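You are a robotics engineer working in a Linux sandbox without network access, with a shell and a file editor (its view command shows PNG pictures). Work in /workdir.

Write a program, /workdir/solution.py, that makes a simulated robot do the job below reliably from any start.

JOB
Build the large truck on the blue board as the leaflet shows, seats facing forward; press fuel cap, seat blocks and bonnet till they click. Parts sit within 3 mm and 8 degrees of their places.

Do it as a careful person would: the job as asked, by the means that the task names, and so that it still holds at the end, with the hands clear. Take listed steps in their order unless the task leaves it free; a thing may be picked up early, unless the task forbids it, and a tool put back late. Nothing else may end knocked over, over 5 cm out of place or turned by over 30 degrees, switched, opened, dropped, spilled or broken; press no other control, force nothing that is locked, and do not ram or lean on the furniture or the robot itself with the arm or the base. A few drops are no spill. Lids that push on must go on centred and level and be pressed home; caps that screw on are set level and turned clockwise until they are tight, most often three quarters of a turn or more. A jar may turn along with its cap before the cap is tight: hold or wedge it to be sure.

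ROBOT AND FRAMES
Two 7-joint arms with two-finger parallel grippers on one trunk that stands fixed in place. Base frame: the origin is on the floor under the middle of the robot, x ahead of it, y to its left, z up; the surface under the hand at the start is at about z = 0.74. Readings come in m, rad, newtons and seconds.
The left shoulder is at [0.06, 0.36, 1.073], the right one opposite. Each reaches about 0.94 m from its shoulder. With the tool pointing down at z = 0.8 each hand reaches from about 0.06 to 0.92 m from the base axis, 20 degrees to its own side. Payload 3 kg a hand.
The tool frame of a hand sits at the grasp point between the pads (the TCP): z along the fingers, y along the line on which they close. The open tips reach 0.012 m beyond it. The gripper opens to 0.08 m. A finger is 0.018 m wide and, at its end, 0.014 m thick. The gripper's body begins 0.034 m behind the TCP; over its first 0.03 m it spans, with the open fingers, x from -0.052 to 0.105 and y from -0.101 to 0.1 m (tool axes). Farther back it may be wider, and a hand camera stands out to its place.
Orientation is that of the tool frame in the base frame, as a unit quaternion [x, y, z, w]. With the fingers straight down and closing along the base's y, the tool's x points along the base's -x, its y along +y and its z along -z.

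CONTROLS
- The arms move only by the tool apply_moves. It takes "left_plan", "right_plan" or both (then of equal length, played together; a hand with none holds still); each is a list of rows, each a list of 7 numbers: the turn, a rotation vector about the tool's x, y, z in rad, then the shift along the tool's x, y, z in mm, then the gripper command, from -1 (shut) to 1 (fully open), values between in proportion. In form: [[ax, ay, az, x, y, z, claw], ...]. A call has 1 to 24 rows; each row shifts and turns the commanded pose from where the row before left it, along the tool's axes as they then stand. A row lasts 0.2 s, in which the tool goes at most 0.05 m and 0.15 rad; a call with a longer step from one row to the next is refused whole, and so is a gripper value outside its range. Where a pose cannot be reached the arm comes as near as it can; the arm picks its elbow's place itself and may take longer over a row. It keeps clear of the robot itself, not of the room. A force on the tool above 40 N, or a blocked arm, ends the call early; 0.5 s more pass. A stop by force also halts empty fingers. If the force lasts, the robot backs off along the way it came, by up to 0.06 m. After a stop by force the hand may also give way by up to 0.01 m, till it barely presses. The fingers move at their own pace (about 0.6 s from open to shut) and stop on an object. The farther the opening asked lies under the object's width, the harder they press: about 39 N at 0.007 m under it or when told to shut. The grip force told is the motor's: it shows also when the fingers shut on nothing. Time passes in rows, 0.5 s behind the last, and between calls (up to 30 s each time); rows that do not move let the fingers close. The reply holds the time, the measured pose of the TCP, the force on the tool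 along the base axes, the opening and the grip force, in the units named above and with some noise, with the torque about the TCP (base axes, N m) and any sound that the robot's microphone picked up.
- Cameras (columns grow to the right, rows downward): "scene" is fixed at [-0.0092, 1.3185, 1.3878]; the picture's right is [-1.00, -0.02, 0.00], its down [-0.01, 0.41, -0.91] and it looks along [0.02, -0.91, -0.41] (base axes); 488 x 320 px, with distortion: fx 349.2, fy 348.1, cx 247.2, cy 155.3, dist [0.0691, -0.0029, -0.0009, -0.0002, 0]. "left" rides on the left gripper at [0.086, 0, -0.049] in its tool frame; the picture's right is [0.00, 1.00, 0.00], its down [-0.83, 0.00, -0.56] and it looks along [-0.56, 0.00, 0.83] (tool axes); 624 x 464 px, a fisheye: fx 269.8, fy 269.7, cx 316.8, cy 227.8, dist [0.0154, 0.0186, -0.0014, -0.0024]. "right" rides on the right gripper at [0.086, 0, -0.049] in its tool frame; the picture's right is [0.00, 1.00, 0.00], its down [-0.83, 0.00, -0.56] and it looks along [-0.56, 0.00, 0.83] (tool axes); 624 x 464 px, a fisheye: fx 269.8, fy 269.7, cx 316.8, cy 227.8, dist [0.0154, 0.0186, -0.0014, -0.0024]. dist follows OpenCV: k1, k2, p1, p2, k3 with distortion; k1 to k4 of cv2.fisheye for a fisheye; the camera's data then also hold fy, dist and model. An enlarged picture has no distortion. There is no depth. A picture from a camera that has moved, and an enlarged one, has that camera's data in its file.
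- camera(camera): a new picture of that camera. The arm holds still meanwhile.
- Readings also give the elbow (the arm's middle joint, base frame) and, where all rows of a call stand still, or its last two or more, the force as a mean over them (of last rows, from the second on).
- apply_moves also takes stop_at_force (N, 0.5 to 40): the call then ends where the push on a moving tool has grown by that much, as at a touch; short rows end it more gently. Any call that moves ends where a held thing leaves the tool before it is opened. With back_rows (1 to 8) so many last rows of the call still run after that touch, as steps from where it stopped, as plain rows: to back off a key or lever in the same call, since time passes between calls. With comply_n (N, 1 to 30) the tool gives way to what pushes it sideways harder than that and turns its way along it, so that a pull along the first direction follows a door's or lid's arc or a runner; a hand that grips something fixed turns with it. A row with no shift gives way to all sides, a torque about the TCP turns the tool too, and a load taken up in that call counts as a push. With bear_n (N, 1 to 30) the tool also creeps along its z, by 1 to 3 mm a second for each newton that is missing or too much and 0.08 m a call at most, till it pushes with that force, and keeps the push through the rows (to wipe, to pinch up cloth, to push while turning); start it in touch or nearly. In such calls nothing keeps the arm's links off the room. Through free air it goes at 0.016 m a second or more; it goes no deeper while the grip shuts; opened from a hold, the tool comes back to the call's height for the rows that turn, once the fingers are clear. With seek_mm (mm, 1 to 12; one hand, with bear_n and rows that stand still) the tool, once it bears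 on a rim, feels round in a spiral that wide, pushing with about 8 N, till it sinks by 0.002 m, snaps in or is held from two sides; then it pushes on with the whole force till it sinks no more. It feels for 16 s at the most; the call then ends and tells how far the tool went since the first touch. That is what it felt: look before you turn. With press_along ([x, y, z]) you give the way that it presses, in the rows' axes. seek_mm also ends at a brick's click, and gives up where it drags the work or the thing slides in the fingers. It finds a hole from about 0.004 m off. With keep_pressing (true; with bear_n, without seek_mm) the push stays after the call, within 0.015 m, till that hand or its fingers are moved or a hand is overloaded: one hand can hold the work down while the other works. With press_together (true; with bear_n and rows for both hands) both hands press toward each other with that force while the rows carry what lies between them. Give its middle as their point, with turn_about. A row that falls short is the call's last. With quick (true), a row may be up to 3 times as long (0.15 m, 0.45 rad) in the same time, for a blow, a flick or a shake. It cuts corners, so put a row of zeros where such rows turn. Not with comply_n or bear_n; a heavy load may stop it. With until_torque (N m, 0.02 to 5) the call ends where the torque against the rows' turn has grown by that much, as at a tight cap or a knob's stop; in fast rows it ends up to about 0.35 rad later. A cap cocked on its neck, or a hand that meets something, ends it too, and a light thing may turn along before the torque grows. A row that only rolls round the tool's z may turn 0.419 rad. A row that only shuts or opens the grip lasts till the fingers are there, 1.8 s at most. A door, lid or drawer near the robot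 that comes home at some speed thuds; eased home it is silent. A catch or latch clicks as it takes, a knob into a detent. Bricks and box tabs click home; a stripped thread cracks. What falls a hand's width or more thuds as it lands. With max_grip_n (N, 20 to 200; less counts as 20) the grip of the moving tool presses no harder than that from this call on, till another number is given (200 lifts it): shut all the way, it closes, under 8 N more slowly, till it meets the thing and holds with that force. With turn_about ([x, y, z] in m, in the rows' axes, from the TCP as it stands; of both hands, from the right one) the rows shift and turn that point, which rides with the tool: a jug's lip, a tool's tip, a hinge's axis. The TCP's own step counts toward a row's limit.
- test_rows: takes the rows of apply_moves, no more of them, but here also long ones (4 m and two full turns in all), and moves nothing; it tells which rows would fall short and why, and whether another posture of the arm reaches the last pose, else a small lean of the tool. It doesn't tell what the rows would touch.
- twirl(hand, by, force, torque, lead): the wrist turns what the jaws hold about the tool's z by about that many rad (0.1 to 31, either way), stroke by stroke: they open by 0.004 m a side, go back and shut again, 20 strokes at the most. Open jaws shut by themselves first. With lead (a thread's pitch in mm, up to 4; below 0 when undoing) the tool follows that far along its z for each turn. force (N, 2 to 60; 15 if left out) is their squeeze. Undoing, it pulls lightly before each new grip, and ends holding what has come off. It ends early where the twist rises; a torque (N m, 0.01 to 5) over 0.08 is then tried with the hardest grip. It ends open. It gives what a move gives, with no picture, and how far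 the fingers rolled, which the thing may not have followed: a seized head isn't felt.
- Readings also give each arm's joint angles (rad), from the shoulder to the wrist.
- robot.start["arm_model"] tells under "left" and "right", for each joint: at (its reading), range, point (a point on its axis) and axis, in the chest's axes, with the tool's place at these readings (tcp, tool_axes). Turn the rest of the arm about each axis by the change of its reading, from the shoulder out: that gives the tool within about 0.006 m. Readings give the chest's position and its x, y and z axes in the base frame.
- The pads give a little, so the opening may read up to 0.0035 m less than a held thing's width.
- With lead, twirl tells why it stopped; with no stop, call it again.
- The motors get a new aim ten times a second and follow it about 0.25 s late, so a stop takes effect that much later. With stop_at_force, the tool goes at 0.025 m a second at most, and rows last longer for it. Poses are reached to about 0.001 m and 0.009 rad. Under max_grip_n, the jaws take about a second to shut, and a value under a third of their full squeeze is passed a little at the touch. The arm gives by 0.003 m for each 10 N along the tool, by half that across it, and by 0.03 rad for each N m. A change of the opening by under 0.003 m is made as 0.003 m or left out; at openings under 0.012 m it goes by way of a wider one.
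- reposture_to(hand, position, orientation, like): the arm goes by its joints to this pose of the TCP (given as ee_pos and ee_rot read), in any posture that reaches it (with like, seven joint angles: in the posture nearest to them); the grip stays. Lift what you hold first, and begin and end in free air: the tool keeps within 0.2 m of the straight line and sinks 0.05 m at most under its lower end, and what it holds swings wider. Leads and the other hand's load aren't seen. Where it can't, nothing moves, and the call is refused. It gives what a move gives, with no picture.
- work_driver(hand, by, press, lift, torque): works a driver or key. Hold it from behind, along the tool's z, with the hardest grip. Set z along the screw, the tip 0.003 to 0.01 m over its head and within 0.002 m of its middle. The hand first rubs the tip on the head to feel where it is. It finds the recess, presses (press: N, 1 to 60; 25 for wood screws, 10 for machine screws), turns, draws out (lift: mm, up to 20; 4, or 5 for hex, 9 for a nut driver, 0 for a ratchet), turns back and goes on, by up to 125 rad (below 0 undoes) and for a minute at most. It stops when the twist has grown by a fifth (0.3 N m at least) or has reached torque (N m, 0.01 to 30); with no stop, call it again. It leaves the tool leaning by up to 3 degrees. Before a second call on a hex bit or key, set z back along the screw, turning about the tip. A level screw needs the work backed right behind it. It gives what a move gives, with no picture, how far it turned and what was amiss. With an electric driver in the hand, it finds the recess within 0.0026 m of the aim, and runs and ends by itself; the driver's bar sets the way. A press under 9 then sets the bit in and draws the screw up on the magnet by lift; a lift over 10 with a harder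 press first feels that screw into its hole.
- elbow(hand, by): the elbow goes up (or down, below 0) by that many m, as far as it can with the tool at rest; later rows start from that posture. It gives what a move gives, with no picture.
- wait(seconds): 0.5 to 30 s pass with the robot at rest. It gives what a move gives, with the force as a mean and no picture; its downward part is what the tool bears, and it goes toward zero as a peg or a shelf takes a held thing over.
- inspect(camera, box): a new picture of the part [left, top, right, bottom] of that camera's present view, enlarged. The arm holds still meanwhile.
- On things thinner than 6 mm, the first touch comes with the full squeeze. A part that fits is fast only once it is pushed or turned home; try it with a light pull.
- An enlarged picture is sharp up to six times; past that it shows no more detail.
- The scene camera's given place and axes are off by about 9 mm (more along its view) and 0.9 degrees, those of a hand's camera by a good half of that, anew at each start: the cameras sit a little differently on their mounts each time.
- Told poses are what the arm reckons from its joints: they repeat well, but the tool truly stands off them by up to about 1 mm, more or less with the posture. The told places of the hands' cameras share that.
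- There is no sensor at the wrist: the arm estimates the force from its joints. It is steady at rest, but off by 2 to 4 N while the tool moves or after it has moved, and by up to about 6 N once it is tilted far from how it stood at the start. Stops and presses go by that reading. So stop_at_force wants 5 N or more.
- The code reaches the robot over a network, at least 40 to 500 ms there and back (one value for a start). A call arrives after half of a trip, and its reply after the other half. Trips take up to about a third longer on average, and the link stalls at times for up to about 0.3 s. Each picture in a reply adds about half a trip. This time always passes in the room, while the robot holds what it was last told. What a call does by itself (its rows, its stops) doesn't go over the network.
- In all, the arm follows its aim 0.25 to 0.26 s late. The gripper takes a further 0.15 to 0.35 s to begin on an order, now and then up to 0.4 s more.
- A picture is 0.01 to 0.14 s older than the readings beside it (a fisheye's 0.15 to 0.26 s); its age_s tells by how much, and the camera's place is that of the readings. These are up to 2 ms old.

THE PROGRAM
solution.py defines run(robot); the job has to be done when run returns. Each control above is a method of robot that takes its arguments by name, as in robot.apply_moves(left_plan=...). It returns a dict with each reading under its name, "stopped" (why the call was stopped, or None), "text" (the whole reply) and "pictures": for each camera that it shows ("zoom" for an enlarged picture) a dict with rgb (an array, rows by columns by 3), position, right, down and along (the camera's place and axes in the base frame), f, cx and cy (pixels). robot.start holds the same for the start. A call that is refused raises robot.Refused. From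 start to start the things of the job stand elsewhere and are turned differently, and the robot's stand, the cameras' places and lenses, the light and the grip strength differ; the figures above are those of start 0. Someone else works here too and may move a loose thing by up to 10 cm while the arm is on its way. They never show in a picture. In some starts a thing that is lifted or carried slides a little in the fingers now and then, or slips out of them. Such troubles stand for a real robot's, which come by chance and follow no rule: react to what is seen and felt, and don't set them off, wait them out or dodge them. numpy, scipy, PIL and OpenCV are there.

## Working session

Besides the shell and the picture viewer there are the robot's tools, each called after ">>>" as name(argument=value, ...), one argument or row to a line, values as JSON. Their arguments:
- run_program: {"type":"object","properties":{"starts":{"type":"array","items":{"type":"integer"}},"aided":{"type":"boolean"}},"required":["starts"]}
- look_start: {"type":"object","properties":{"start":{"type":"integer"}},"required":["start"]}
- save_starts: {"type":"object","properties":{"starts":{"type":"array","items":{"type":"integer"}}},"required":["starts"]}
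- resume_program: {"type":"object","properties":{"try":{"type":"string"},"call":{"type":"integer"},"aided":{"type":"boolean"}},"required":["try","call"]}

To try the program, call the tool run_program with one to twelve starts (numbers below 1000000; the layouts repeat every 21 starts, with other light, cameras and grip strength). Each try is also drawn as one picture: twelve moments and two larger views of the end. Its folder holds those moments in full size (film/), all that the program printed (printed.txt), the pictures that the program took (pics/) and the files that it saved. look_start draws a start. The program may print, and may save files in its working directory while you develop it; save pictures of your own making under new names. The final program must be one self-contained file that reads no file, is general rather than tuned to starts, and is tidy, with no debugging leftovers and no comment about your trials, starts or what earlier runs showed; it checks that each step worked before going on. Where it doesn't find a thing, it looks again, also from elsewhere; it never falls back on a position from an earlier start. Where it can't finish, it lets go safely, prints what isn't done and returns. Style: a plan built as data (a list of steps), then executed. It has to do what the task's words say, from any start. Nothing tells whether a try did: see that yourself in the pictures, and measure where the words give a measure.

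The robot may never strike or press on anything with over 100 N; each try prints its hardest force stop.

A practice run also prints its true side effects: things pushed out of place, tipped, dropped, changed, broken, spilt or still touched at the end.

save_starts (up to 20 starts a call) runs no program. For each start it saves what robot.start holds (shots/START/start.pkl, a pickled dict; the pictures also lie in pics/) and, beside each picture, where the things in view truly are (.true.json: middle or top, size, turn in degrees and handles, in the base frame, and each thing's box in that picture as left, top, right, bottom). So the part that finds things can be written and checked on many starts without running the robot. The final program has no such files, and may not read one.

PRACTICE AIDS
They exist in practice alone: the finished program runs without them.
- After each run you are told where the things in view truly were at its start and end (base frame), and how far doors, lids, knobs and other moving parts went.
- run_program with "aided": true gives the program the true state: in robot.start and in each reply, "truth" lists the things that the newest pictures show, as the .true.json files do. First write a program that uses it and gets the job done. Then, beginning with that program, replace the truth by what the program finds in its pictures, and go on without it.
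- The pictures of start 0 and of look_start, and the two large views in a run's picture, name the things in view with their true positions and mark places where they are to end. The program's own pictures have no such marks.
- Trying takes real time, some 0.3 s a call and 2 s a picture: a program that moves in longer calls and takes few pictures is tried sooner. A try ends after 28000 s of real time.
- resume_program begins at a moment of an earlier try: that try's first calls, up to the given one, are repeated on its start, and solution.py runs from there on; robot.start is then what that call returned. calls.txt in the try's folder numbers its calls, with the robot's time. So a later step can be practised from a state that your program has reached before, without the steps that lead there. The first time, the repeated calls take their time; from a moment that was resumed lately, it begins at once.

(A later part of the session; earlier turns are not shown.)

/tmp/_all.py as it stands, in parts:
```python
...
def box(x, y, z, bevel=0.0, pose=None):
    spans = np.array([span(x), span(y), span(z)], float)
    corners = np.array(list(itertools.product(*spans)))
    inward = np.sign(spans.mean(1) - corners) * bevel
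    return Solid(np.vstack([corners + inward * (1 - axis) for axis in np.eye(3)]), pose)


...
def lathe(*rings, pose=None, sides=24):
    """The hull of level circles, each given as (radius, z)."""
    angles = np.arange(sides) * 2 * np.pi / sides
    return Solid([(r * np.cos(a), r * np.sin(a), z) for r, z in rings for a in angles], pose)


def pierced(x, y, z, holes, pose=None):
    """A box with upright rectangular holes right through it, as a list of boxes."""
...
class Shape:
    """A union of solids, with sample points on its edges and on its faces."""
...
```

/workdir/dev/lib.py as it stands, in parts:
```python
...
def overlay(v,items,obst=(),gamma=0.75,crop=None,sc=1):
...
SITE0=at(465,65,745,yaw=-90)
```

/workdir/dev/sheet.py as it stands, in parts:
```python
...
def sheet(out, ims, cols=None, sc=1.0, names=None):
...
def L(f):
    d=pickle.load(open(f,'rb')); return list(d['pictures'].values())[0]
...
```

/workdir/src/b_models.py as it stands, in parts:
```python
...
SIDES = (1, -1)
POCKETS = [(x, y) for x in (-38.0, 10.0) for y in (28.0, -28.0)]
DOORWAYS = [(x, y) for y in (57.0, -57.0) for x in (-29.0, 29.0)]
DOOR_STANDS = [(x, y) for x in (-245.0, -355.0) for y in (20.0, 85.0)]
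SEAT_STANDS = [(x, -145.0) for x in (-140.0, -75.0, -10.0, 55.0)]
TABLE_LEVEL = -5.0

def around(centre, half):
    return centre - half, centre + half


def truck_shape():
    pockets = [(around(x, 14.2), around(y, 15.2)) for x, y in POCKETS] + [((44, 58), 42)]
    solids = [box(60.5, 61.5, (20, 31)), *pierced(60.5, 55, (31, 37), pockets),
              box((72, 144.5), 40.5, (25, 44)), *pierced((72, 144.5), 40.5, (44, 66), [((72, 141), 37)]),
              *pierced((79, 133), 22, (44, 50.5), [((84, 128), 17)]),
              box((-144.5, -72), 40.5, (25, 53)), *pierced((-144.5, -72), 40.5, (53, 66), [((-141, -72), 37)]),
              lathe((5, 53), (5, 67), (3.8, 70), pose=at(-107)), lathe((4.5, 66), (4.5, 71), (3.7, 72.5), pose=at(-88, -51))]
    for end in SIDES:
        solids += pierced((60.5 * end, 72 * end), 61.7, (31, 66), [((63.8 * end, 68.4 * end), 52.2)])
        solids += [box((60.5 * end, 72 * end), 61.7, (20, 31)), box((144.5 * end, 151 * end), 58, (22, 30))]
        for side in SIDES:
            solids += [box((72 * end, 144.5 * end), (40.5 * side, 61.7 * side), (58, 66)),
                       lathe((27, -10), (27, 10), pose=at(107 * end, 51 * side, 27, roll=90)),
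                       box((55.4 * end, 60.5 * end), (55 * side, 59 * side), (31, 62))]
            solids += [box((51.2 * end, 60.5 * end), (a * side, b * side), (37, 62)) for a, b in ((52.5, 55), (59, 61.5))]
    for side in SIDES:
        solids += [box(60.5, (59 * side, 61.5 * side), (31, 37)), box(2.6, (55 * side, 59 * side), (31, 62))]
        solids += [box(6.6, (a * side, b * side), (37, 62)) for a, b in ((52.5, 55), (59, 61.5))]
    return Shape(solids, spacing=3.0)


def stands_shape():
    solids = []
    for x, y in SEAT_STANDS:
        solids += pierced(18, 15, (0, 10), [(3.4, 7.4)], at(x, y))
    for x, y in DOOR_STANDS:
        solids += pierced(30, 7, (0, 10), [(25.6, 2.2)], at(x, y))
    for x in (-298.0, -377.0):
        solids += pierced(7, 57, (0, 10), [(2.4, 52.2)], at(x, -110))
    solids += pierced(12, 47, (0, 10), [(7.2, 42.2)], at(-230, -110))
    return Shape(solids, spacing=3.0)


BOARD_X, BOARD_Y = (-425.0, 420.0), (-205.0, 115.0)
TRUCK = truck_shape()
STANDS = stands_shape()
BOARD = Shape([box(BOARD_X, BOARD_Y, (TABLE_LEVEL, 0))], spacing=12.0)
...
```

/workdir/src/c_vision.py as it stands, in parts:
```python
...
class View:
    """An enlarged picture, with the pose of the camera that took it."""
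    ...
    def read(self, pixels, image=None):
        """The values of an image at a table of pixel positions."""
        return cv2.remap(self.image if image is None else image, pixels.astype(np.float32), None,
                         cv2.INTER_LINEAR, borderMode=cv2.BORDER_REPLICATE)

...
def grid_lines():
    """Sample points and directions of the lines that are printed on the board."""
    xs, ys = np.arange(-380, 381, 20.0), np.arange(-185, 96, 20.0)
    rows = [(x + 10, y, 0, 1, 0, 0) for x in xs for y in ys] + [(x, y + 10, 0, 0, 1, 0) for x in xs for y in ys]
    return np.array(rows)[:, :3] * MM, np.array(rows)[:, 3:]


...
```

```bash
cd /workdir; cat dev/base.py dev/lib.py dev/m0.py dev/sheet.py
```

```text
import numpy as np, cv2, pickle, time
from scipy.spatial.transform import Rotation as Rot

def pose(r, hand):
    return np.array(r[hand+'_ee_pos'], float), Rot.from_quat(r[hand+'_ee_rot']).as_matrix()

def down(yaw=0.0, pitch=0.0):
    R = np.diag([-1.0, 1.0, -1.0])
    return Rot.from_euler('z', yaw).as_matrix() @ R @ Rot.from_euler('y', pitch).as_matrix()

def rows_between(p0, R0, p1, R1, grip, step=0.045, turn=0.14):
    rv = Rot.from_matrix(R0.T @ R1).as_rotvec()
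    n = int(max(1, np.ceil(np.linalg.norm(p1-p0)/step), np.ceil(np.linalg.norm(rv)/turn)))
    rows = []
    R = R0
    for i in range(n):
        d = R.T @ (p1-p0)/n*1000
        rows.append([*map(float, rv/n), *map(float, d), grip])
        R = R @ Rot.from_rotvec(rv/n).as_matrix()
    return rows

class Bot:
    def __init__(s, robot):
        s.r = robot; s.last = robot.start; s.n = 0
    def go(s, hand, p, R, grip=1.0, **kw):
        p0, R0 = pose(s.last, hand)
        rows = rows_between(p0, R0, np.array(p, float), R, grip)
        for i in range(0, len(rows), 24):
            s.last = s.r.apply_moves(**{hand+'_plan': rows[i:i+24]}, **kw)
        p2, R2 = pose(s.last, hand)
        pass
        return s.last
    def save(s, name, r):
        pickle.dump(r, open(name+'.pkl','wb'))
    def cam(s, hand, name):
        r = s.r.camera(camera=hand); s.save(name, r); return r
    def zoom(s, hand, box, name):
        r = s.r.inspect(camera=hand, box=list(map(int,box))); s.save(name, r); return r
    def camto(s, hand, c, yaw, pitch):
        R = down(yaw, pitch)
        return s.go(hand, np.array(c) - R @ np.array([0.086,0,-0.049]), R)

def project(pic, P):
    P = np.atleast_2d(P) - pic['position']
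    x, y, z = P @ pic['right'], P @ pic['down'], P @ pic['along']
    if pic.get('model') == 'fisheye':
        r = np.hypot(x, y); th = np.arctan2(r, z); k = pic['dist']; t2 = th*th
        d = th*(1+t2*(k[0]+t2*(k[1]+t2*(k[2]+t2*k[3]))))/np.maximum(r,1e-9)
        return np.stack([pic['cx']+pic['f']*x*d, pic['cy']+pic['fy']*y*d], -1)
    return np.stack([pic['cx']+pic['f']*x/z, pic['cy']+pic.get('fy',pic['f'])*y/z], -1)

def look(b, hand, T, d, yaw, th, half, name, off=0.0, fish=False):
    """camera at distance d from T, looking th from the vertical toward heading yaw"""
    yaw, th = np.radians(yaw), np.radians(th)
    v = np.array([np.sin(th)*np.cos(yaw), np.sin(th)*np.sin(yaw), -np.cos(th)])
    c = np.array(T) - d*v
    R = down(yaw, np.radians(34.15+off)-th)
    p = c - R @ np.array([0.086,0,-0.049])
    p0, R0 = pose(b.last, hand)
    y0 = getattr(b, 'yaw'+hand, 0.0)
    n = int(np.ceil(abs(yaw-y0)/1.6))
    if n > 1 or np.linalg.norm(p-p0) > 0.15:
        zz = max(p[2], p0[2], 0.98)
        b.go(hand, [p0[0], p0[1], zz], down(y0))
        for i in range(1, n+1):
            q = p0+(p-p0)*i/n
            b.go(hand, [q[0], q[1], zz], down(y0+(yaw-y0)*i/n))
    setattr(b, 'yaw'+hand, yaw)
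    b.go(hand, p, R)
    b.last = b.r.wait(seconds=0.6)
    if fish: b.cam(hand, 'f_'+name)
    v0 = 228+270*np.radians(off)
    b.zoom(hand, [317-half, v0-half, 317+half, v0+half], name)
    p2, R2 = pose(b.last, hand)
    if np.linalg.norm(p2-p) > 0.003: print(name, 'short', np.round(p2-p,3))
import sys, os, glob, pickle, time
sys.path.insert(0,'/workdir/dev')
_src=''.join(open(f).read() for f in sorted(glob.glob('/workdir/src/*.py')))
open('/tmp/_all.py','w').write(_src)
exec(compile(_src,'/tmp/_all.py','exec'))
from sheet import sheet, L
np.set_printoptions(precision=2,suppress=True,linewidth=170)
def told(p):
    u,_,v=np.linalg.svd(np.stack([p['right'],p['down'],p['along']],1)); return frame(p['position'],u@v)
def mkview(f,x):
    p=L(f); v=View(p,told(p)@nudge(x,np.zeros(3))); v.rgb=p['rgb']; v.name=os.path.basename(f)[:-4]; return v
def overlay(v,items,obst=(),gamma=0.75,crop=None,sc=1):
    im=(255*(v.rgb/255.)**gamma).astype(np.uint8)
    im=cv2.resize(im,None,fx=sc,fy=sc,interpolation=cv2.INTER_CUBIC)
    allp=[]
    for k,(s,p) in enumerate(items):
        idx=visible_edges(v,s,p,[o for j,o in enumerate(items) if j!=k and o[0] is not BOARD]+list(obst))
        uv=(v.project(moved(p,s.points[idx]))[0]+0.5)*sc-0.5; allp.append(uv)
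        for a in uv: cv2.circle(im,(int(a[0]*16),int(a[1]*16)),14,(255,0,0) if k%2==0 else (0,255,0),-1,cv2.LINE_AA,4)
    if crop and len(allp[0]):
        c=(allp[0].min(0)+allp[0].max(0))/2; h=max((allp[0].max(0)-allp[0].min(0)).max()/2+15,30)
        im=cv2.resize(cv2.getRectSubPix(im,(int(2*h),int(2*h)),tuple(map(float,c))),(crop,crop),interpolation=cv2.INTER_AREA)
    return np.ascontiguousarray(im[::-1,::-1])
def edge_report(obs,shape,obst=(),width=0.5e-3,minn=6,thr=0.0):
    """obs: list of (view,pose). prints per straight edge the offset that the pictures show"""
    key=np.round(np.c_[shape.points-shape.tangents*(shape.points*shape.tangents).sum(1,keepdims=True),np.abs(shape.tangents)*1e-3]*1e3,1)+0.0
    keys,gid=np.unique(key,axis=0,return_inverse=True); gid=gid.ravel()
    off=np.zeros((len(keys),3))
    for w in (width,width/2,0.25e-3):
        A=np.zeros((len(keys),3,3)); b=np.zeros((len(keys),3)); n=np.zeros(len(keys)); m=np.zeros(len(keys))
        for v,p in obs:
            idx=visible_edges(v,shape,p,obst)
            if not len(idx): continue
            P=moved(p,shape.points[idx]); M=Matches(v,P,shape.tangents[idx]@p[:3,:3].T,3*width)
            g,me,sl=M.choose(P+off[gid[idx]]@p[:3,:3].T,w); sl=sl@p[:3,:3]
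            np.add.at(A,gid[idx],me[:,None,None]*sl[:,:,None]*sl[:,None]); np.add.at(b,gid[idx],(me*g)[:,None]*sl); np.add.at(n,gid[idx],1); np.add.at(m,gid[idx],me)
        off+=np.linalg.solve(A+np.eye(3)*(0.03*m+1e-3)[:,None,None],b[...,None])[...,0]
    out=[]
    for k in np.lexsort(keys.T):
        if n[k]<minn or keys[k,3:].max()<0.99 or abs(off[k]).max()*1e3<thr: continue
        ax=keys[k,3:].argmax(); o=[i for i in range(3) if i!=ax]
        out.append('%s(%.1f,%.1f)>(%.1f,%.1f)s%d'%('xyz'[ax],*keys[k,o],*(keys[k,o]+off[k,o]*1e3),10*m[k]/n[k]))
    print(' '.join(out))
SITE0=at(465,65,745,yaw=-90)
from lib import *
V={}
for r,x in (('runs/006_start0',np.load('dev/x1.npy')[:6]-[0,0,.0012,0,0,0]),('runs/007_start0',np.load('dev/x1l.npy')[:6])):
    for f in sorted(glob.glob(r+'/*.pkl')):
        if '/f_' in f or any(k in f for k in ('hand','fing','arm','leaf')): continue
        v=mkview(f,x); t=time.time(); p0=v.pose.copy(); s=register(v,SITE0,reach=3*MM,slack=(0.002,0.003))
        V[('L' if '007' in r else 'R')+v.name]=v
        if 'cal' in f or '/t1' in f: print(v.name,round(s,2),difference(v.pose,p0)*1e3,round(time.time()-t,2))
pickle.dump({k:(v.pose) for k,v in V.items()},open('/tmp/poses.pkl','wb'))
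sheet('/tmp/a.png',[overlay(V[n],[(TRUCK,SITE0),(STANDS,SITE0),(BOARD,SITE0)]) for n in ('Rt1_0_35','Rt0_0_35','Rt2_180_35','Lcal_0_15')])
print('truck'); edge_report([(v,SITE0) for k,v in V.items() if k[:2]=='Rt' and 'tyre' not in k],TRUCK,minn=14,thr=0.15)
print('stands'); edge_report([(v,SITE0) for k,v in V.items() if 'cal' not in k],STANDS,width=1e-3,minn=14,thr=0.15)
print('board'); edge_report([(v,SITE0) for k,v in V.items()],BOARD,width=4e-3)
import sys; sys.path.insert(0,'/workdir/dev')
import numpy as np, cv2, pickle
def sheet(out, ims, cols=None, sc=1.0, names=None):
    ims=[cv2.resize(i,None,fx=sc,fy=sc,interpolation=cv2.INTER_CUBIC if sc>1 else cv2.INTER_AREA) if sc!=1 else i.copy() for i in ims]
    h=max(i.shape[0] for i in ims); w=max(i.shape[1] for i in ims); n=len(ims)
    cols=cols or (1 if n==1 else 2 if n<=4 else 3 if n<=9 else 4)
    S=np.zeros(((n+cols-1)//cols*h,cols*w,3),np.uint8)
    for k,i in enumerate(ims):
        if names: cv2.putText(i,names[k],(4,14),0,0.5,(255,255,0),1)
        S[k//cols*h:k//cols*h+i.shape[0],k%cols*w:k%cols*w+i.shape[1]]=i
    cv2.imwrite(out,S[...,::-1])
def L(f):
    d=pickle.load(open(f,'rb')); return list(d['pictures'].values())[0]
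if __name__=='__main__':
    r=sys.argv[3]
    sheet(sys.argv[1],[np.ascontiguousarray(L(f'{r}/{n}.pkl')['rgb'][::-1,::-1]) for n in sys.argv[4:]],sc=float(sys.argv[2]),names=sys.argv[4:])
```

View /workdir/start0/pics/000_scene.png

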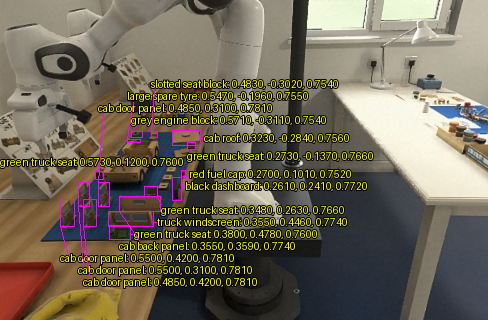

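```bash
cd /workdir; ls runs/006_start0 runs/007_start0 runs/005_start1 pics shots/0 shots/0/pics | head -220 | tr '\n' ' '; python dev/sheet.py /tmp/a.png 0.8 runs/006_start0 t1_0_35 t0_0_35 t2_180_35 stand_0_0
```

```text
pics:  runs/005_start1: calls.txt film film.png l0.pkl lz0.pkl pics printed.txt r0.pkl r1.pkl rz0.pkl rz1.pkl solution.py  runs/006_start0: blk_0_0.pkl blk_0_45.pkl blk_180_45.pkl blk_90_60.pkl bon_0_0.pkl bon_0_25.pkl bon_180_45.pkl bon_90_60.pkl cal_-80_10.pkl cal_-80_40.pkl cal_0_10.pkl cal_0_40.pkl cal_180_10.pkl cal_180_40.pkl cal_90_10.pkl cal_90_40.pkl calls.txt cap_0_0.pkl cap_0_25.pkl cap_180_45.pkl cap_90_60.pkl eng_0_0.pkl eng_0_45.pkl eng_180_45.pkl eng_90_60.pkl f_cal_-80_10.pkl f_cal_0_10.pkl f_cal_180_10.pkl f_cal_90_10.pkl film film.png pics printed.txt roof_0_0.pkl roof_0_45.pkl roof_180_45.pkl roof_90_60.pkl seat_0_0.pkl seat_0_45.pkl seat_180_20.pkl seat_90_60.pkl solution.py stand_0_0.pkl stand_0_25.pkl stand_180_45.pkl stand_90_60.pkl t0_0_0.pkl t0_0_35.pkl t0_0_65.pkl t0_180_35.pkl t1_-80_35.pkl t1_0_0.pkl t1_0_35.pkl t1_0_65.pkl t1_180_35.pkl t1_90_35.pkl t2_0_0.pkl t2_0_35.pkl t2_0_65.pkl t2_180_35.pkl tyre_0_0.pkl tyre_0_45.pkl tyre_180_45.pkl tyre_90_60.pkl  runs/007_start0: arm_y.pkl back_-90_45.pkl back_-90_5.pkl back_0_40.pkl back_90_50.pkl cal_-180_15.pkl cal_-90_15.pkl cal_0_15.pkl cal_90_15.pkl calls.txt dash_-180_55.pkl dash_-90_5.pkl dash_-90_50.pkl dash_0_45.pkl dash_90_50.pkl door_-180_50.pkl door_-90_55.pkl door_0_5.pkl door_0_55.pkl film film.png fing_x.pkl fing_y.pkl hand_x.pkl hand_y.pkl leaf_a.pkl leaf_b.pkl pics printed.txt seat_-180_50.pkl seat_-90_45.pkl seat_-90_5.pkl seat_0_55.pkl seat_90_45.pkl seatb_-150_50.pkl seatb_-60_5.pkl seatb_-60_65.pkl seatb_30_50.pkl solution.py wind_-90_5.pkl wind_-90_55.pkl wind_0_40.pkl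 wind_90_45.pkl  shots/0: pics start.pkl  shots/0/pics: 000_left.json 000_left.png 000_left.true.json 000_right.json 000_right.png 000_right.true.json 000_scene.json 000_scene.png 000_scene.true.json 
```

View /tmp/a.png

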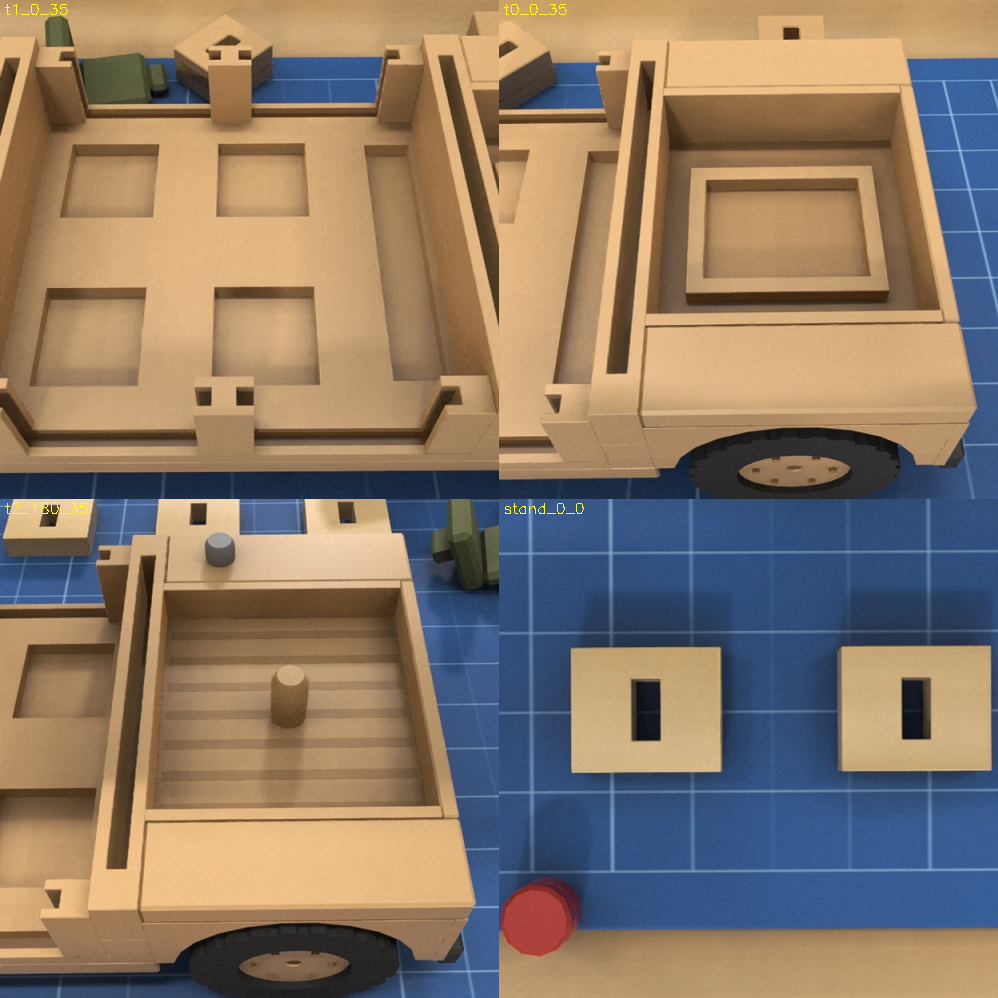

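```bash
cd /workdir; python - <<'E'
import re
s=open('src/b_models.py').read()
a=s.index('def truck_shape'); b=s.index('def stands_shape')
s=s[:a]+'''def truck_shape():
    pockets = [(around(x, 14.2), around(y, 15.2)) for x, y in POCKETS] + [((43.8, 58.2), 42.2)]
    solids = [box(60.4, 61.9, (20, 32)), *pierced(60.4, 55, (32, 37), pockets),
              box((71.6, 144.7), 40.6, (25, 44)), *pierced((71.6, 144.7), 40.6, (44, 66), [((71.6, 140.7), 36.9)]),
              *pierced((79.1, 132.8), 21.9, (44, 50.8), [((83.7, 128.2), 17.25)]),
              box((-144.7, -71.6), 40.6, (25, 53.5)),
              *pierced((-144.7, -71.6), 40.6, (53.5, 66), [((-140.7, -71.6), 36.9)]),
              lathe((5, 53), (5, 67), (3.8, 70), pose=at(-107)),
              lathe((4.5, 66), (4.5, 71), (3.7, 72.5), pose=at(-88, -51))]
    for end in SIDES:
        solids += pierced((60.4 * end, 71.6 * end), 61.9, (50, 66), [((63.8 * end, 68.3 * end), 52.1)])
        solids += [box((60.4 * end, 71.6 * end), 61.9, (20, 50)), box((144.7 * end, 151 * end), 58, (22, 30))]
        for side in SIDES:
            solids += [box((71.6 * end, 144.7 * end), (40.6 * side, 61.9 * side), (58, 66)),
                       lathe((27, -10), (27, 10), pose=at(107 * end, 51 * side, 27, roll=90)),
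                       box((53.5 * end, 60.4 * end), (55 * side, 59.5 * side), (32, 62))]
            solids += [box((49.4 * end, 60.4 * end), (a * side, b * side), (37, 62)) for a, b in JAMBS]
    for side in SIDES:
        solids += [box(60.4, (59.5 * side, 61.9 * side), (32, 37)), box(2.6, (55 * side, 59.5 * side), (32, 62))]
        solids += [box(6.8, (a * side, b * side), (37, 62)) for a, b in JAMBS]
    return Shape(solids, spacing=3.0)


'''+s[b:]
s=s.replace("TABLE_LEVEL = -5.0","JAMBS = ((52.5, 55), (59.5, 61.9))\nTABLE_LEVEL = -5.0")
s=s.replace("for x in (-298.0, -377.0)","for x in (-300.0, -377.0)").replace("(-425.0, 420.0), (-205.0, 115.0)","(-430.0, 417.0), (-197.0, 123.0)")
open('src/b_models.py','w').write(s)
E
python dev/m0.py | tail -7
```

```text
cal_90_15 0.35 [ 1.33 -1.92  1.62  2.78  4.32 -1.09] 0.12
truck
x(-61.9,20.0)>(-61.8,19.7)s0 x(61.9,20.0)>(61.6,20.1)s7 x(-12.8,32.0)>(-12.5,31.6)s4 x(42.2,32.0)>(42.2,31.8)s5 x(43.2,32.0)>(43.3,31.8)s4 x(59.5,32.0)>(59.2,31.6)s3 x(-55.0,37.0)>(-55.2,37.1)s8 x(-52.5,37.0)>(-52.6,37.3)s4 x(52.5,37.0)>(52.7,37.0)s4 x(55.0,37.0)>(55.2,37.1)s8 x(-36.9,44.0)>(-37.1,44.1)s3 x(-21.9,44.0)>(-21.7,44.1)s8 x(-17.2,44.0)>(-17.9,43.3)s4 x(17.2,44.0)>(17.6,43.9)s5 x(21.9,44.0)>(21.7,44.1)s1 x(36.9,44.0)>(37.1,44.6)s4 x(21.9,50.8)>(21.9,51.0)s8 x(-36.9,53.5)>(-36.7,54.2)s5 x(36.9,53.5)>(37.1,53.5)s5 x(59.5,62.0)>(59.7,61.9)s6 x(-61.9,66.0)>(-61.9,65.5)s5 x(52.1,66.0)>(52.1,65.8)s8 x(61.9,66.0)>(61.9,65.7)s6 y(-71.6,20.0)>(-71.3,20.5)s1 y(71.6,20.0)>(71.3,20.5)s1 y(-144.7,22.0)>(-145.4,22.3)s1 y(144.7,22.0)>(145.4,22.2)s1 y(80.0,27.0)>(79.8,27.2)s5 y(-151.0,30.0)>(-150.8,30.3)s3 y(-52.2,32.0)>(-52.1,32.4)s6 y(-23.8,32.0)>(-23.9,32.4)s6 y(-4.2,32.0)>(-4.4,31.9)s8 y(24.2,32.0)>(24.8,31.6)s5 y(43.8,32.0)>(43.7,32.2)s4 y(58.2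,32.0)>(58.2,32.2)s5 y(-60.4,37.0)>(-60.4,37.2)s4 y(-49.4,37.0)>(-49.3,37.2)s6 y(49.4,37.0)>(49.6,36.8)s5 y(60.4,37.0)>(60.4,37.2)s4 y(71.6,44.0)>(71.2,44.7)s6 y(83.7,44.0)>(83.2,44.1)s7 y(128.2,44.0)>(128.4,44.4)s2 y(140.7,44.0)>(141.1,44.2)s3 y(-63.8,50.0)>(-64.0,49.9)s5 y(63.8,50.0)>(64.0,49.9)s6 y(68.3,50.0)>(67.8,49.9)s9 y(79.1,50.8)>(79.1,51.1)s8 y(128.2,50.8)>(128.2,51.0)s8 y(132.8,50.8)>(132.8,51.0)s8 y(-140.7,53.5)>(-140.7,54.1)s4 y(-71.6,53.5)>(-71.3,53.5)s4 y(-60.4,62.0)>(-60.1,62.2)s7 y(-53.5,62.0)>(-53.3,61.8)s8 y(-49.4,62.0)>(-49.3,61.8)s6 y(2.6,62.0)>(2.9,61.9)s8 y(49.4,62.0)>(49.3,61.8)s6 y(53.5,62.0)>(53.3,61.8)s8 y(60.4,62.0)>(60.1,62.2)s6 y(-144.7,66.0)>(-144.8,65.8)s7 y(-71.6,66.0)>(-71.4,65.9)s7 y(-68.3,66.0)>(-68.2,65.8)s9 y(-60.4,66.0)>(-60.5,65.8)s7 y(60.4,66.0)>(60.5,65.8)s7 y(68.3,66.0)>(68.2,65.8)s9 y(144.7,66.0)>(144.8,65.8)s7 z(6.8,-61.9)>(6.8,-61.7)s6 z(-53.5,-59.5)>(-53.6,-59.9)s5 z(49.4,-59.5)>(49.4,-59.8)s8 z(53.5,-59.5)>(53.4,-59.7)s6 z(-49.4,-55.0)>(-49.3,-55.2)s7 z(49.4,-55.0)>(49.4,-55.2)s7 z(-60.4,-52.5)>(-60.4,-52.7)s5 z(71.6,-36.9)>(71.4,-36.9)s5 z(140.7,36.9)>(141.1,36.7)s5 z(-60.4,52.5)>(-60.7,52.8)s5 z(6.8,52.5)>(6.7,52.7)s7 z(60.4,52.5)>(60.7,52.8)s6 z(-49.4,55.0)>(-49.3,55.2)s7 z(49.4,55.0)>(49.3,55.2)s7 z(-53.5,59.5)>(-53.9,60.0)s5 z(-49.4,59.5)>(-49.3,59.8)s8 z(49.4,59.5)>(49.4,59.7)s7 z(-6.8,61.9)>(-6.6,62.0)s6 z(49.4,61.9)>(49.6,62.0)s6
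stands
x(-152.2,0.0)>(-152.1,0.2)s4 x(-67.8,0.0)>(-68.0,1.0)s4 x(22.2,0.0)>(21.9,-0.0)s2 x(27.0,0.0)>(27.3,-0.3)s4 x(78.0,0.0)>(77.6,1.0)s6 x(-167.0,10.0)>(-167.2,10.0)s5 x(-162.2,10.0)>(-162.3,10.2)s4 x(-157.0,10.0)>(-157.2,10.0)s6 x(-152.4,10.0)>(-152.4,9.8)s8 x(-63.0,10.0)>(-62.8,10.2)s5 x(-57.8,10.0)>(-57.1,10.2)s2 x(-53.0,10.0)>(-52.2,9.9)s4 x(13.0,10.0)>(12.7,9.7)s5 x(17.8,10.0)>(17.9,9.7)s5 x(22.2,10.0)>(22.6,9.2)s2 x(27.0,10.0)>(27.1,10.9)s1 x(78.0,10.0)>(78.0,9.5)s5 x(87.2,10.0)>(87.3,10.2)s0 x(92.0,10.0)>(92.4,10.5)s0 y(-384.0,0.0)>(-384.1,0.6)s4 y(-379.4,0.0)>(-380.3,0.2)s5 y(-374.6,0.0)>(-373.7,-0.2)s7 y(-370.0,0.0)>(-370.3,-0.8)s3 y(-307.0,0.0)>(-307.2,-0.2)s4 y(-302.4,0.0)>(-303.7,-1.7)s2 y(-297.6,0.0)>(-297.2,0.3)s4 y(-293.0,0.0)>(-292.8,0.2)s7 y(-242.0,0.0)>(-241.6,-0.8)s3 y(-237.2,0.0)>(-236.9,1.1)s0 y(-222.8,0.0)>(-221.4,-1.2)s1 y(-218.0,0.0)>(-218.5,-1.5)s0 y(-122.0,0.0)>(-123.3,-1.2)s7 y(-57.0,0.0)>(-57.0,0.2)s6 y(8.0,0.0)>(7.8,0.0)s7 y(73.0,0.0)>(71.9,-0.6)s5 y(-384.0,10.0)>(-383.7,9.8)s2 y(-379.4,10.0)>(-379.5,10.5)s2 y(-374.6,10.0)>(-374.7,9.4)s3 y(-370.0,10.0)>(-369.9,9.6)s2 y(-325.0,10.0)>(-324.6,9.9)s7 y(-307.0,10.0)>(-307.7,10.1)s3 y(-297.6,10.0)>(-297.8,10.0)s2 y(-293.0,10.0)>(-292.5,9.7)s4 y(-275.0,10.0)>(-275.8,9.6)s5 y(-242.0,10.0)>(-241.8,10.1)s2 y(-237.2,10.0)>(-237.9,9.8)s5 y(-222.8,10.0)>(-222.6,9.8)s1 y(-218.0,10.0)>(-217.8,9.8)s3 y(-215.0,10.0)>(-214.8,9.9)s6 y(-122.0,10.0)>(-121.8,10.0)s8 y(-57.0,10.0)>(-57.0,9.8)s8 y(-13.4,10.0)>(-13.5,9.8)s8 y(8.0,10.0)>(8.0,9.8)s8 z(-218.0,-157.0)>(-218.1,-157.5)s3 z(8.0,-130.0)>(8.0,-130.2)s6 z(-242.0,-63.0)>(-241.3,-64.0)s1 z(-307.0,-53.0)>(-307.6,-52.3)s5
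board
x(-197.0,-5.0)>(-199.1,-3.9)s2 x(123.0,-5.0)>(125.1,-6.6)s3 x(-197.0,0.0)>(-199.6,-0.5)s3 x(123.0,0.0)>(128.0,-0.9)s0 y(-430.0,-5.0)>(-429.6,-6.1)s4 y(-430.0,0.0)>(-430.2,0.1)s4 y(417.0,0.0)>(417.3,0.2)s0
```

View /tmp/a.png

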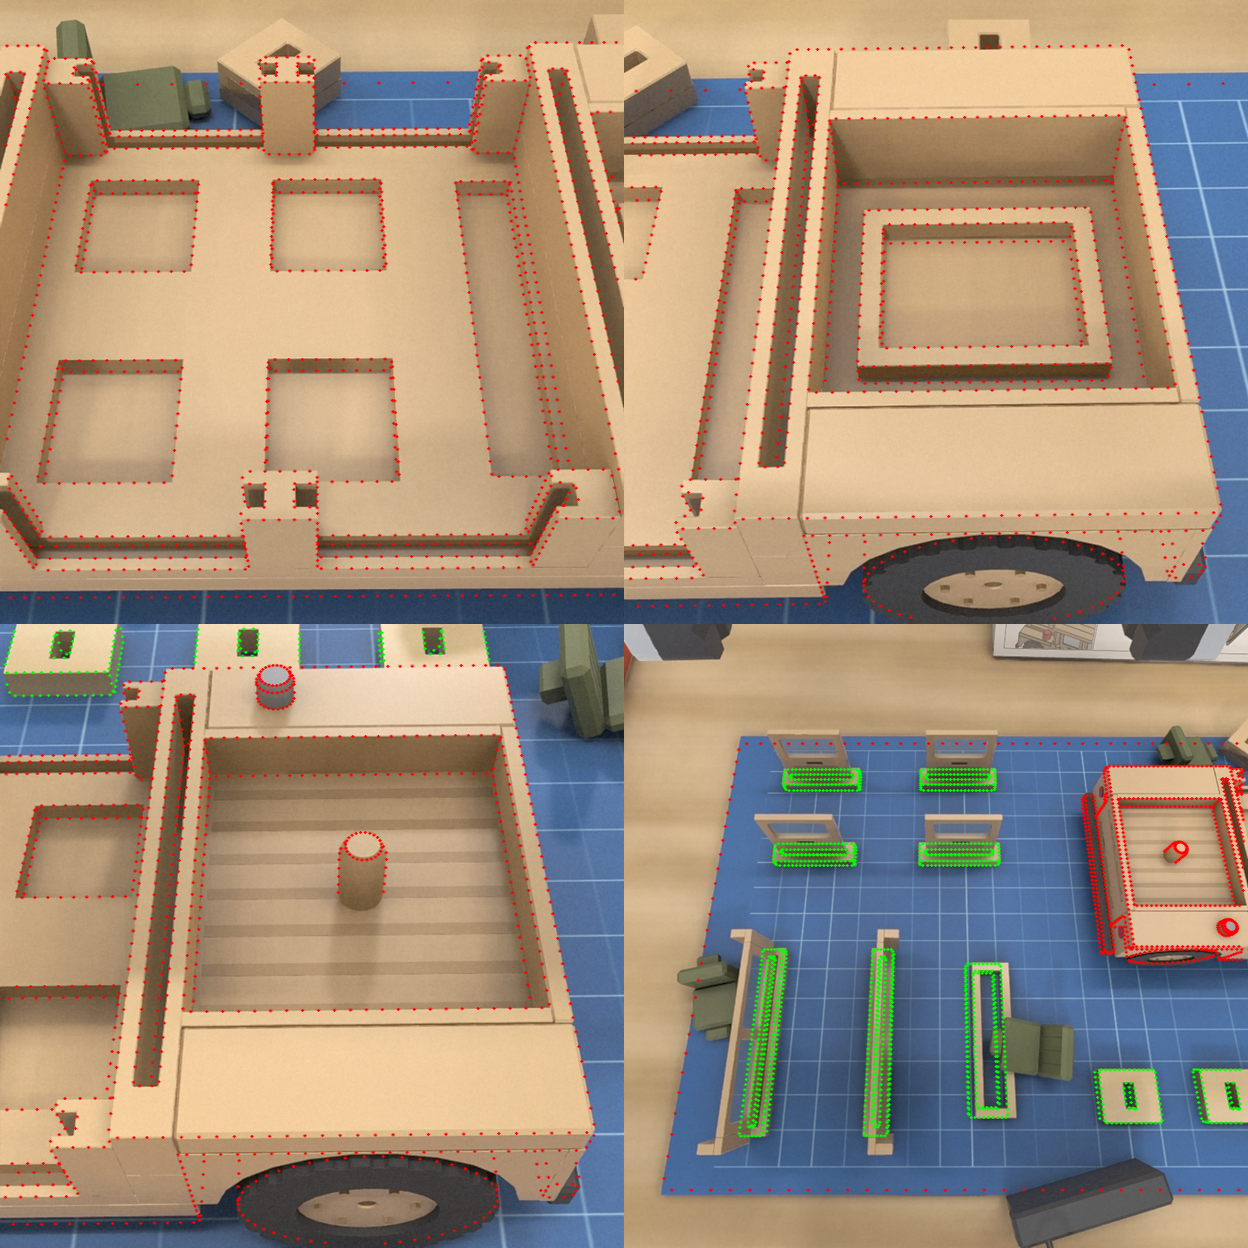

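```bash
cd /workdir; python - <<'E'
s=open('src/b_models.py').read()
s=s.replace("JAMBS = ((52.5, 55), (59.5, 61.9))","JAMBS = ((52.7, 55.2), (59.8, 62))").replace("61.9","62").replace("(55 * side, 59.5 * side)","(55.2 * side, 59.8 * side)").replace("(59.5 * side, 62 * side)","(59.8 * side, 62 * side)").replace("pierced(60.4, 55,","pierced(60.4, 55.2,").replace("53.5 * end","53.3 * end").replace("49.4 * end","49.3 * end").replace("box(2.6,","box(2.8,").replace("(44, 50.8)","(44, 51)").replace("53.5)","54)").replace("(53.5, 66)","(54, 66)")
s=s.replace("(57.0, -57.0) for x in (-29.0, 29.0)","(57.5, -57.5) for x in (-28.0, 28.0)")
s=s.replace("(-430.0, 417.0), (-197.0, 123.0)","(-430.0, 420.0), (-200.0, 130.0)")
open('src/b_models.py','w').write(s)
E
cat > dev/mv.py <<'E'
from lib import *
def load_views():
    poses=pickle.load(open('/workdir/dev/poses.pkl','rb')); V={}
    for k,p in poses.items():
        q=L('/workdir/runs/%s/%s.pkl'%('007_start0' if k[0]=='L' else '006_start0',k[1:])); v=View(q,p); v.rgb=q['rgb']; v.name=k; V[k]=v
    return V
E
python dev/m0.py | tail -2; cp /tmp/poses.pkl dev/poses.pkl
cat > /tmp/t.py <<'E'
import sys; sys.path.insert(0,'/workdir/dev')
from mv import *
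V=load_views()
sheet('/tmp/a.png',[overlay(V[n],[(TRUCK,SITE0),(STANDS,SITE0),(BOARD,SITE0)]) for n in ('Rcal_0_10','Rcal_180_10','Reng_0_0','Rroof_0_45')],sc=0.8)
E
python /tmp/t.py
```

```text
board
x(-200.0,-5.0)>(-199.5,-6.5)s1 x(130.0,-5.0)>(129.9,-5.0)s7 x(-200.0,0.0)>(-199.9,-0.6)s4 x(130.0,0.0)>(129.9,-0.2)s4 y(-430.0,-5.0)>(-430.1,-5.8)s5 y(-430.0,0.0)>(-430.2,0.1)s4 y(420.0,0.0)>(420.6,0.2)s0
```

View /tmp/a.png

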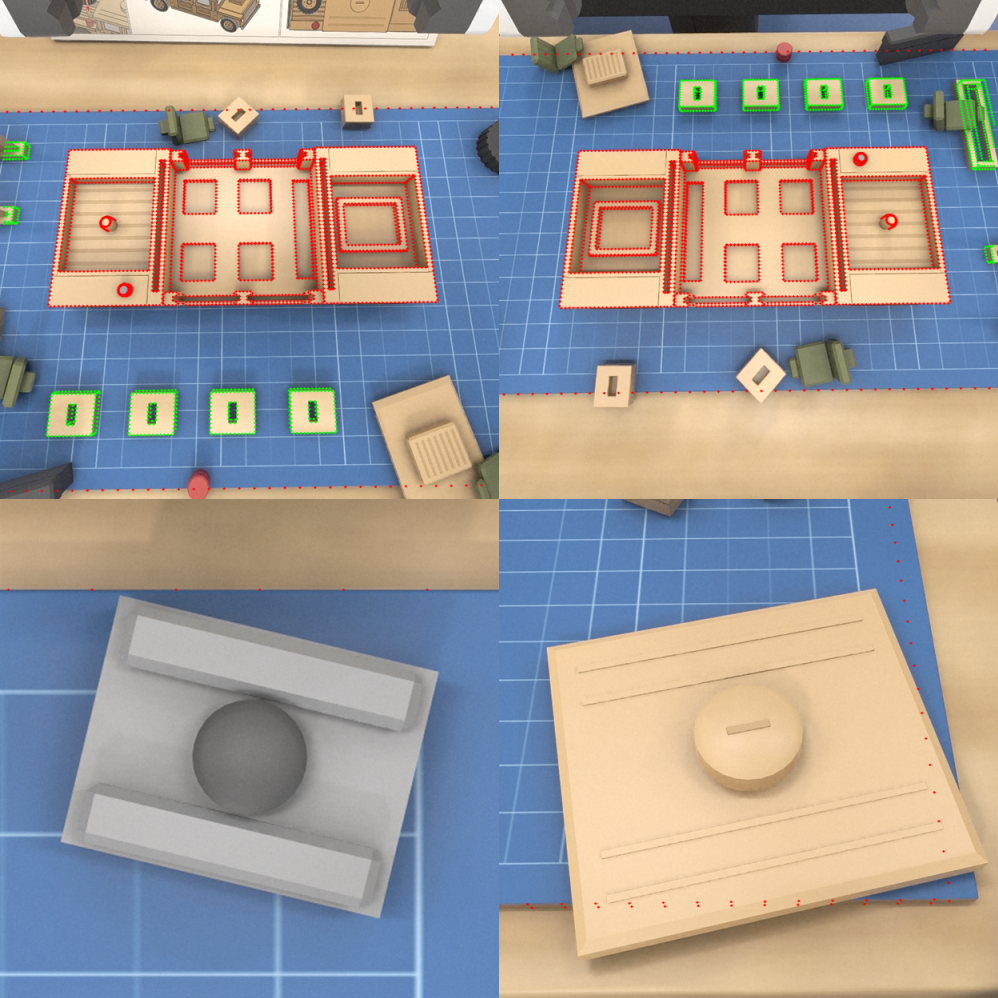

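```bash
cd /workdir; sed -i 's/(-430.0, 420.0)/(-430.0, 430.0)/' src/b_models.py; sed -i 's/np.arange(-380, 381, 20.0), np.arange(-185, 96, 20.0)/np.arange(-400, 401, 20.0), np.arange(-185, 116, 20.0)/; s/rows = \[(x + 10, y, 0, 1, 0, 0) for x in xs for y in ys\] + \[(x, y + 10, 0, 0, 1, 0) for x in xs for y in ys\]/rows = [(x + 10, y, 0, 1, 0, 0) for x in xs[:-1] for y in ys]\n    rows += [(x, y + 10, 0, 0, 1, 0) for x in xs for y in ys[:-1]]/' src/c_vision.py; python dev/m0.py >/dev/null; cp /tmp/poses.pkl dev/poses.pkl
python dev/sheet.py /tmp/a.png 0.66 runs/007_start0 seat_-180_50 seat_-90_45 seat_-90_5 seat_0_55 seat_90_45 seatb_-150_50 seatb_-60_5 seatb_-60_65 seatb_30_50;  python dev/sheet.py /tmp/b.png 0.66 runs/007_start0 dash_-180_55 dash_-90_5 dash_-90_50 dash_0_45 dash_90_50
```

```text
(no output)
```

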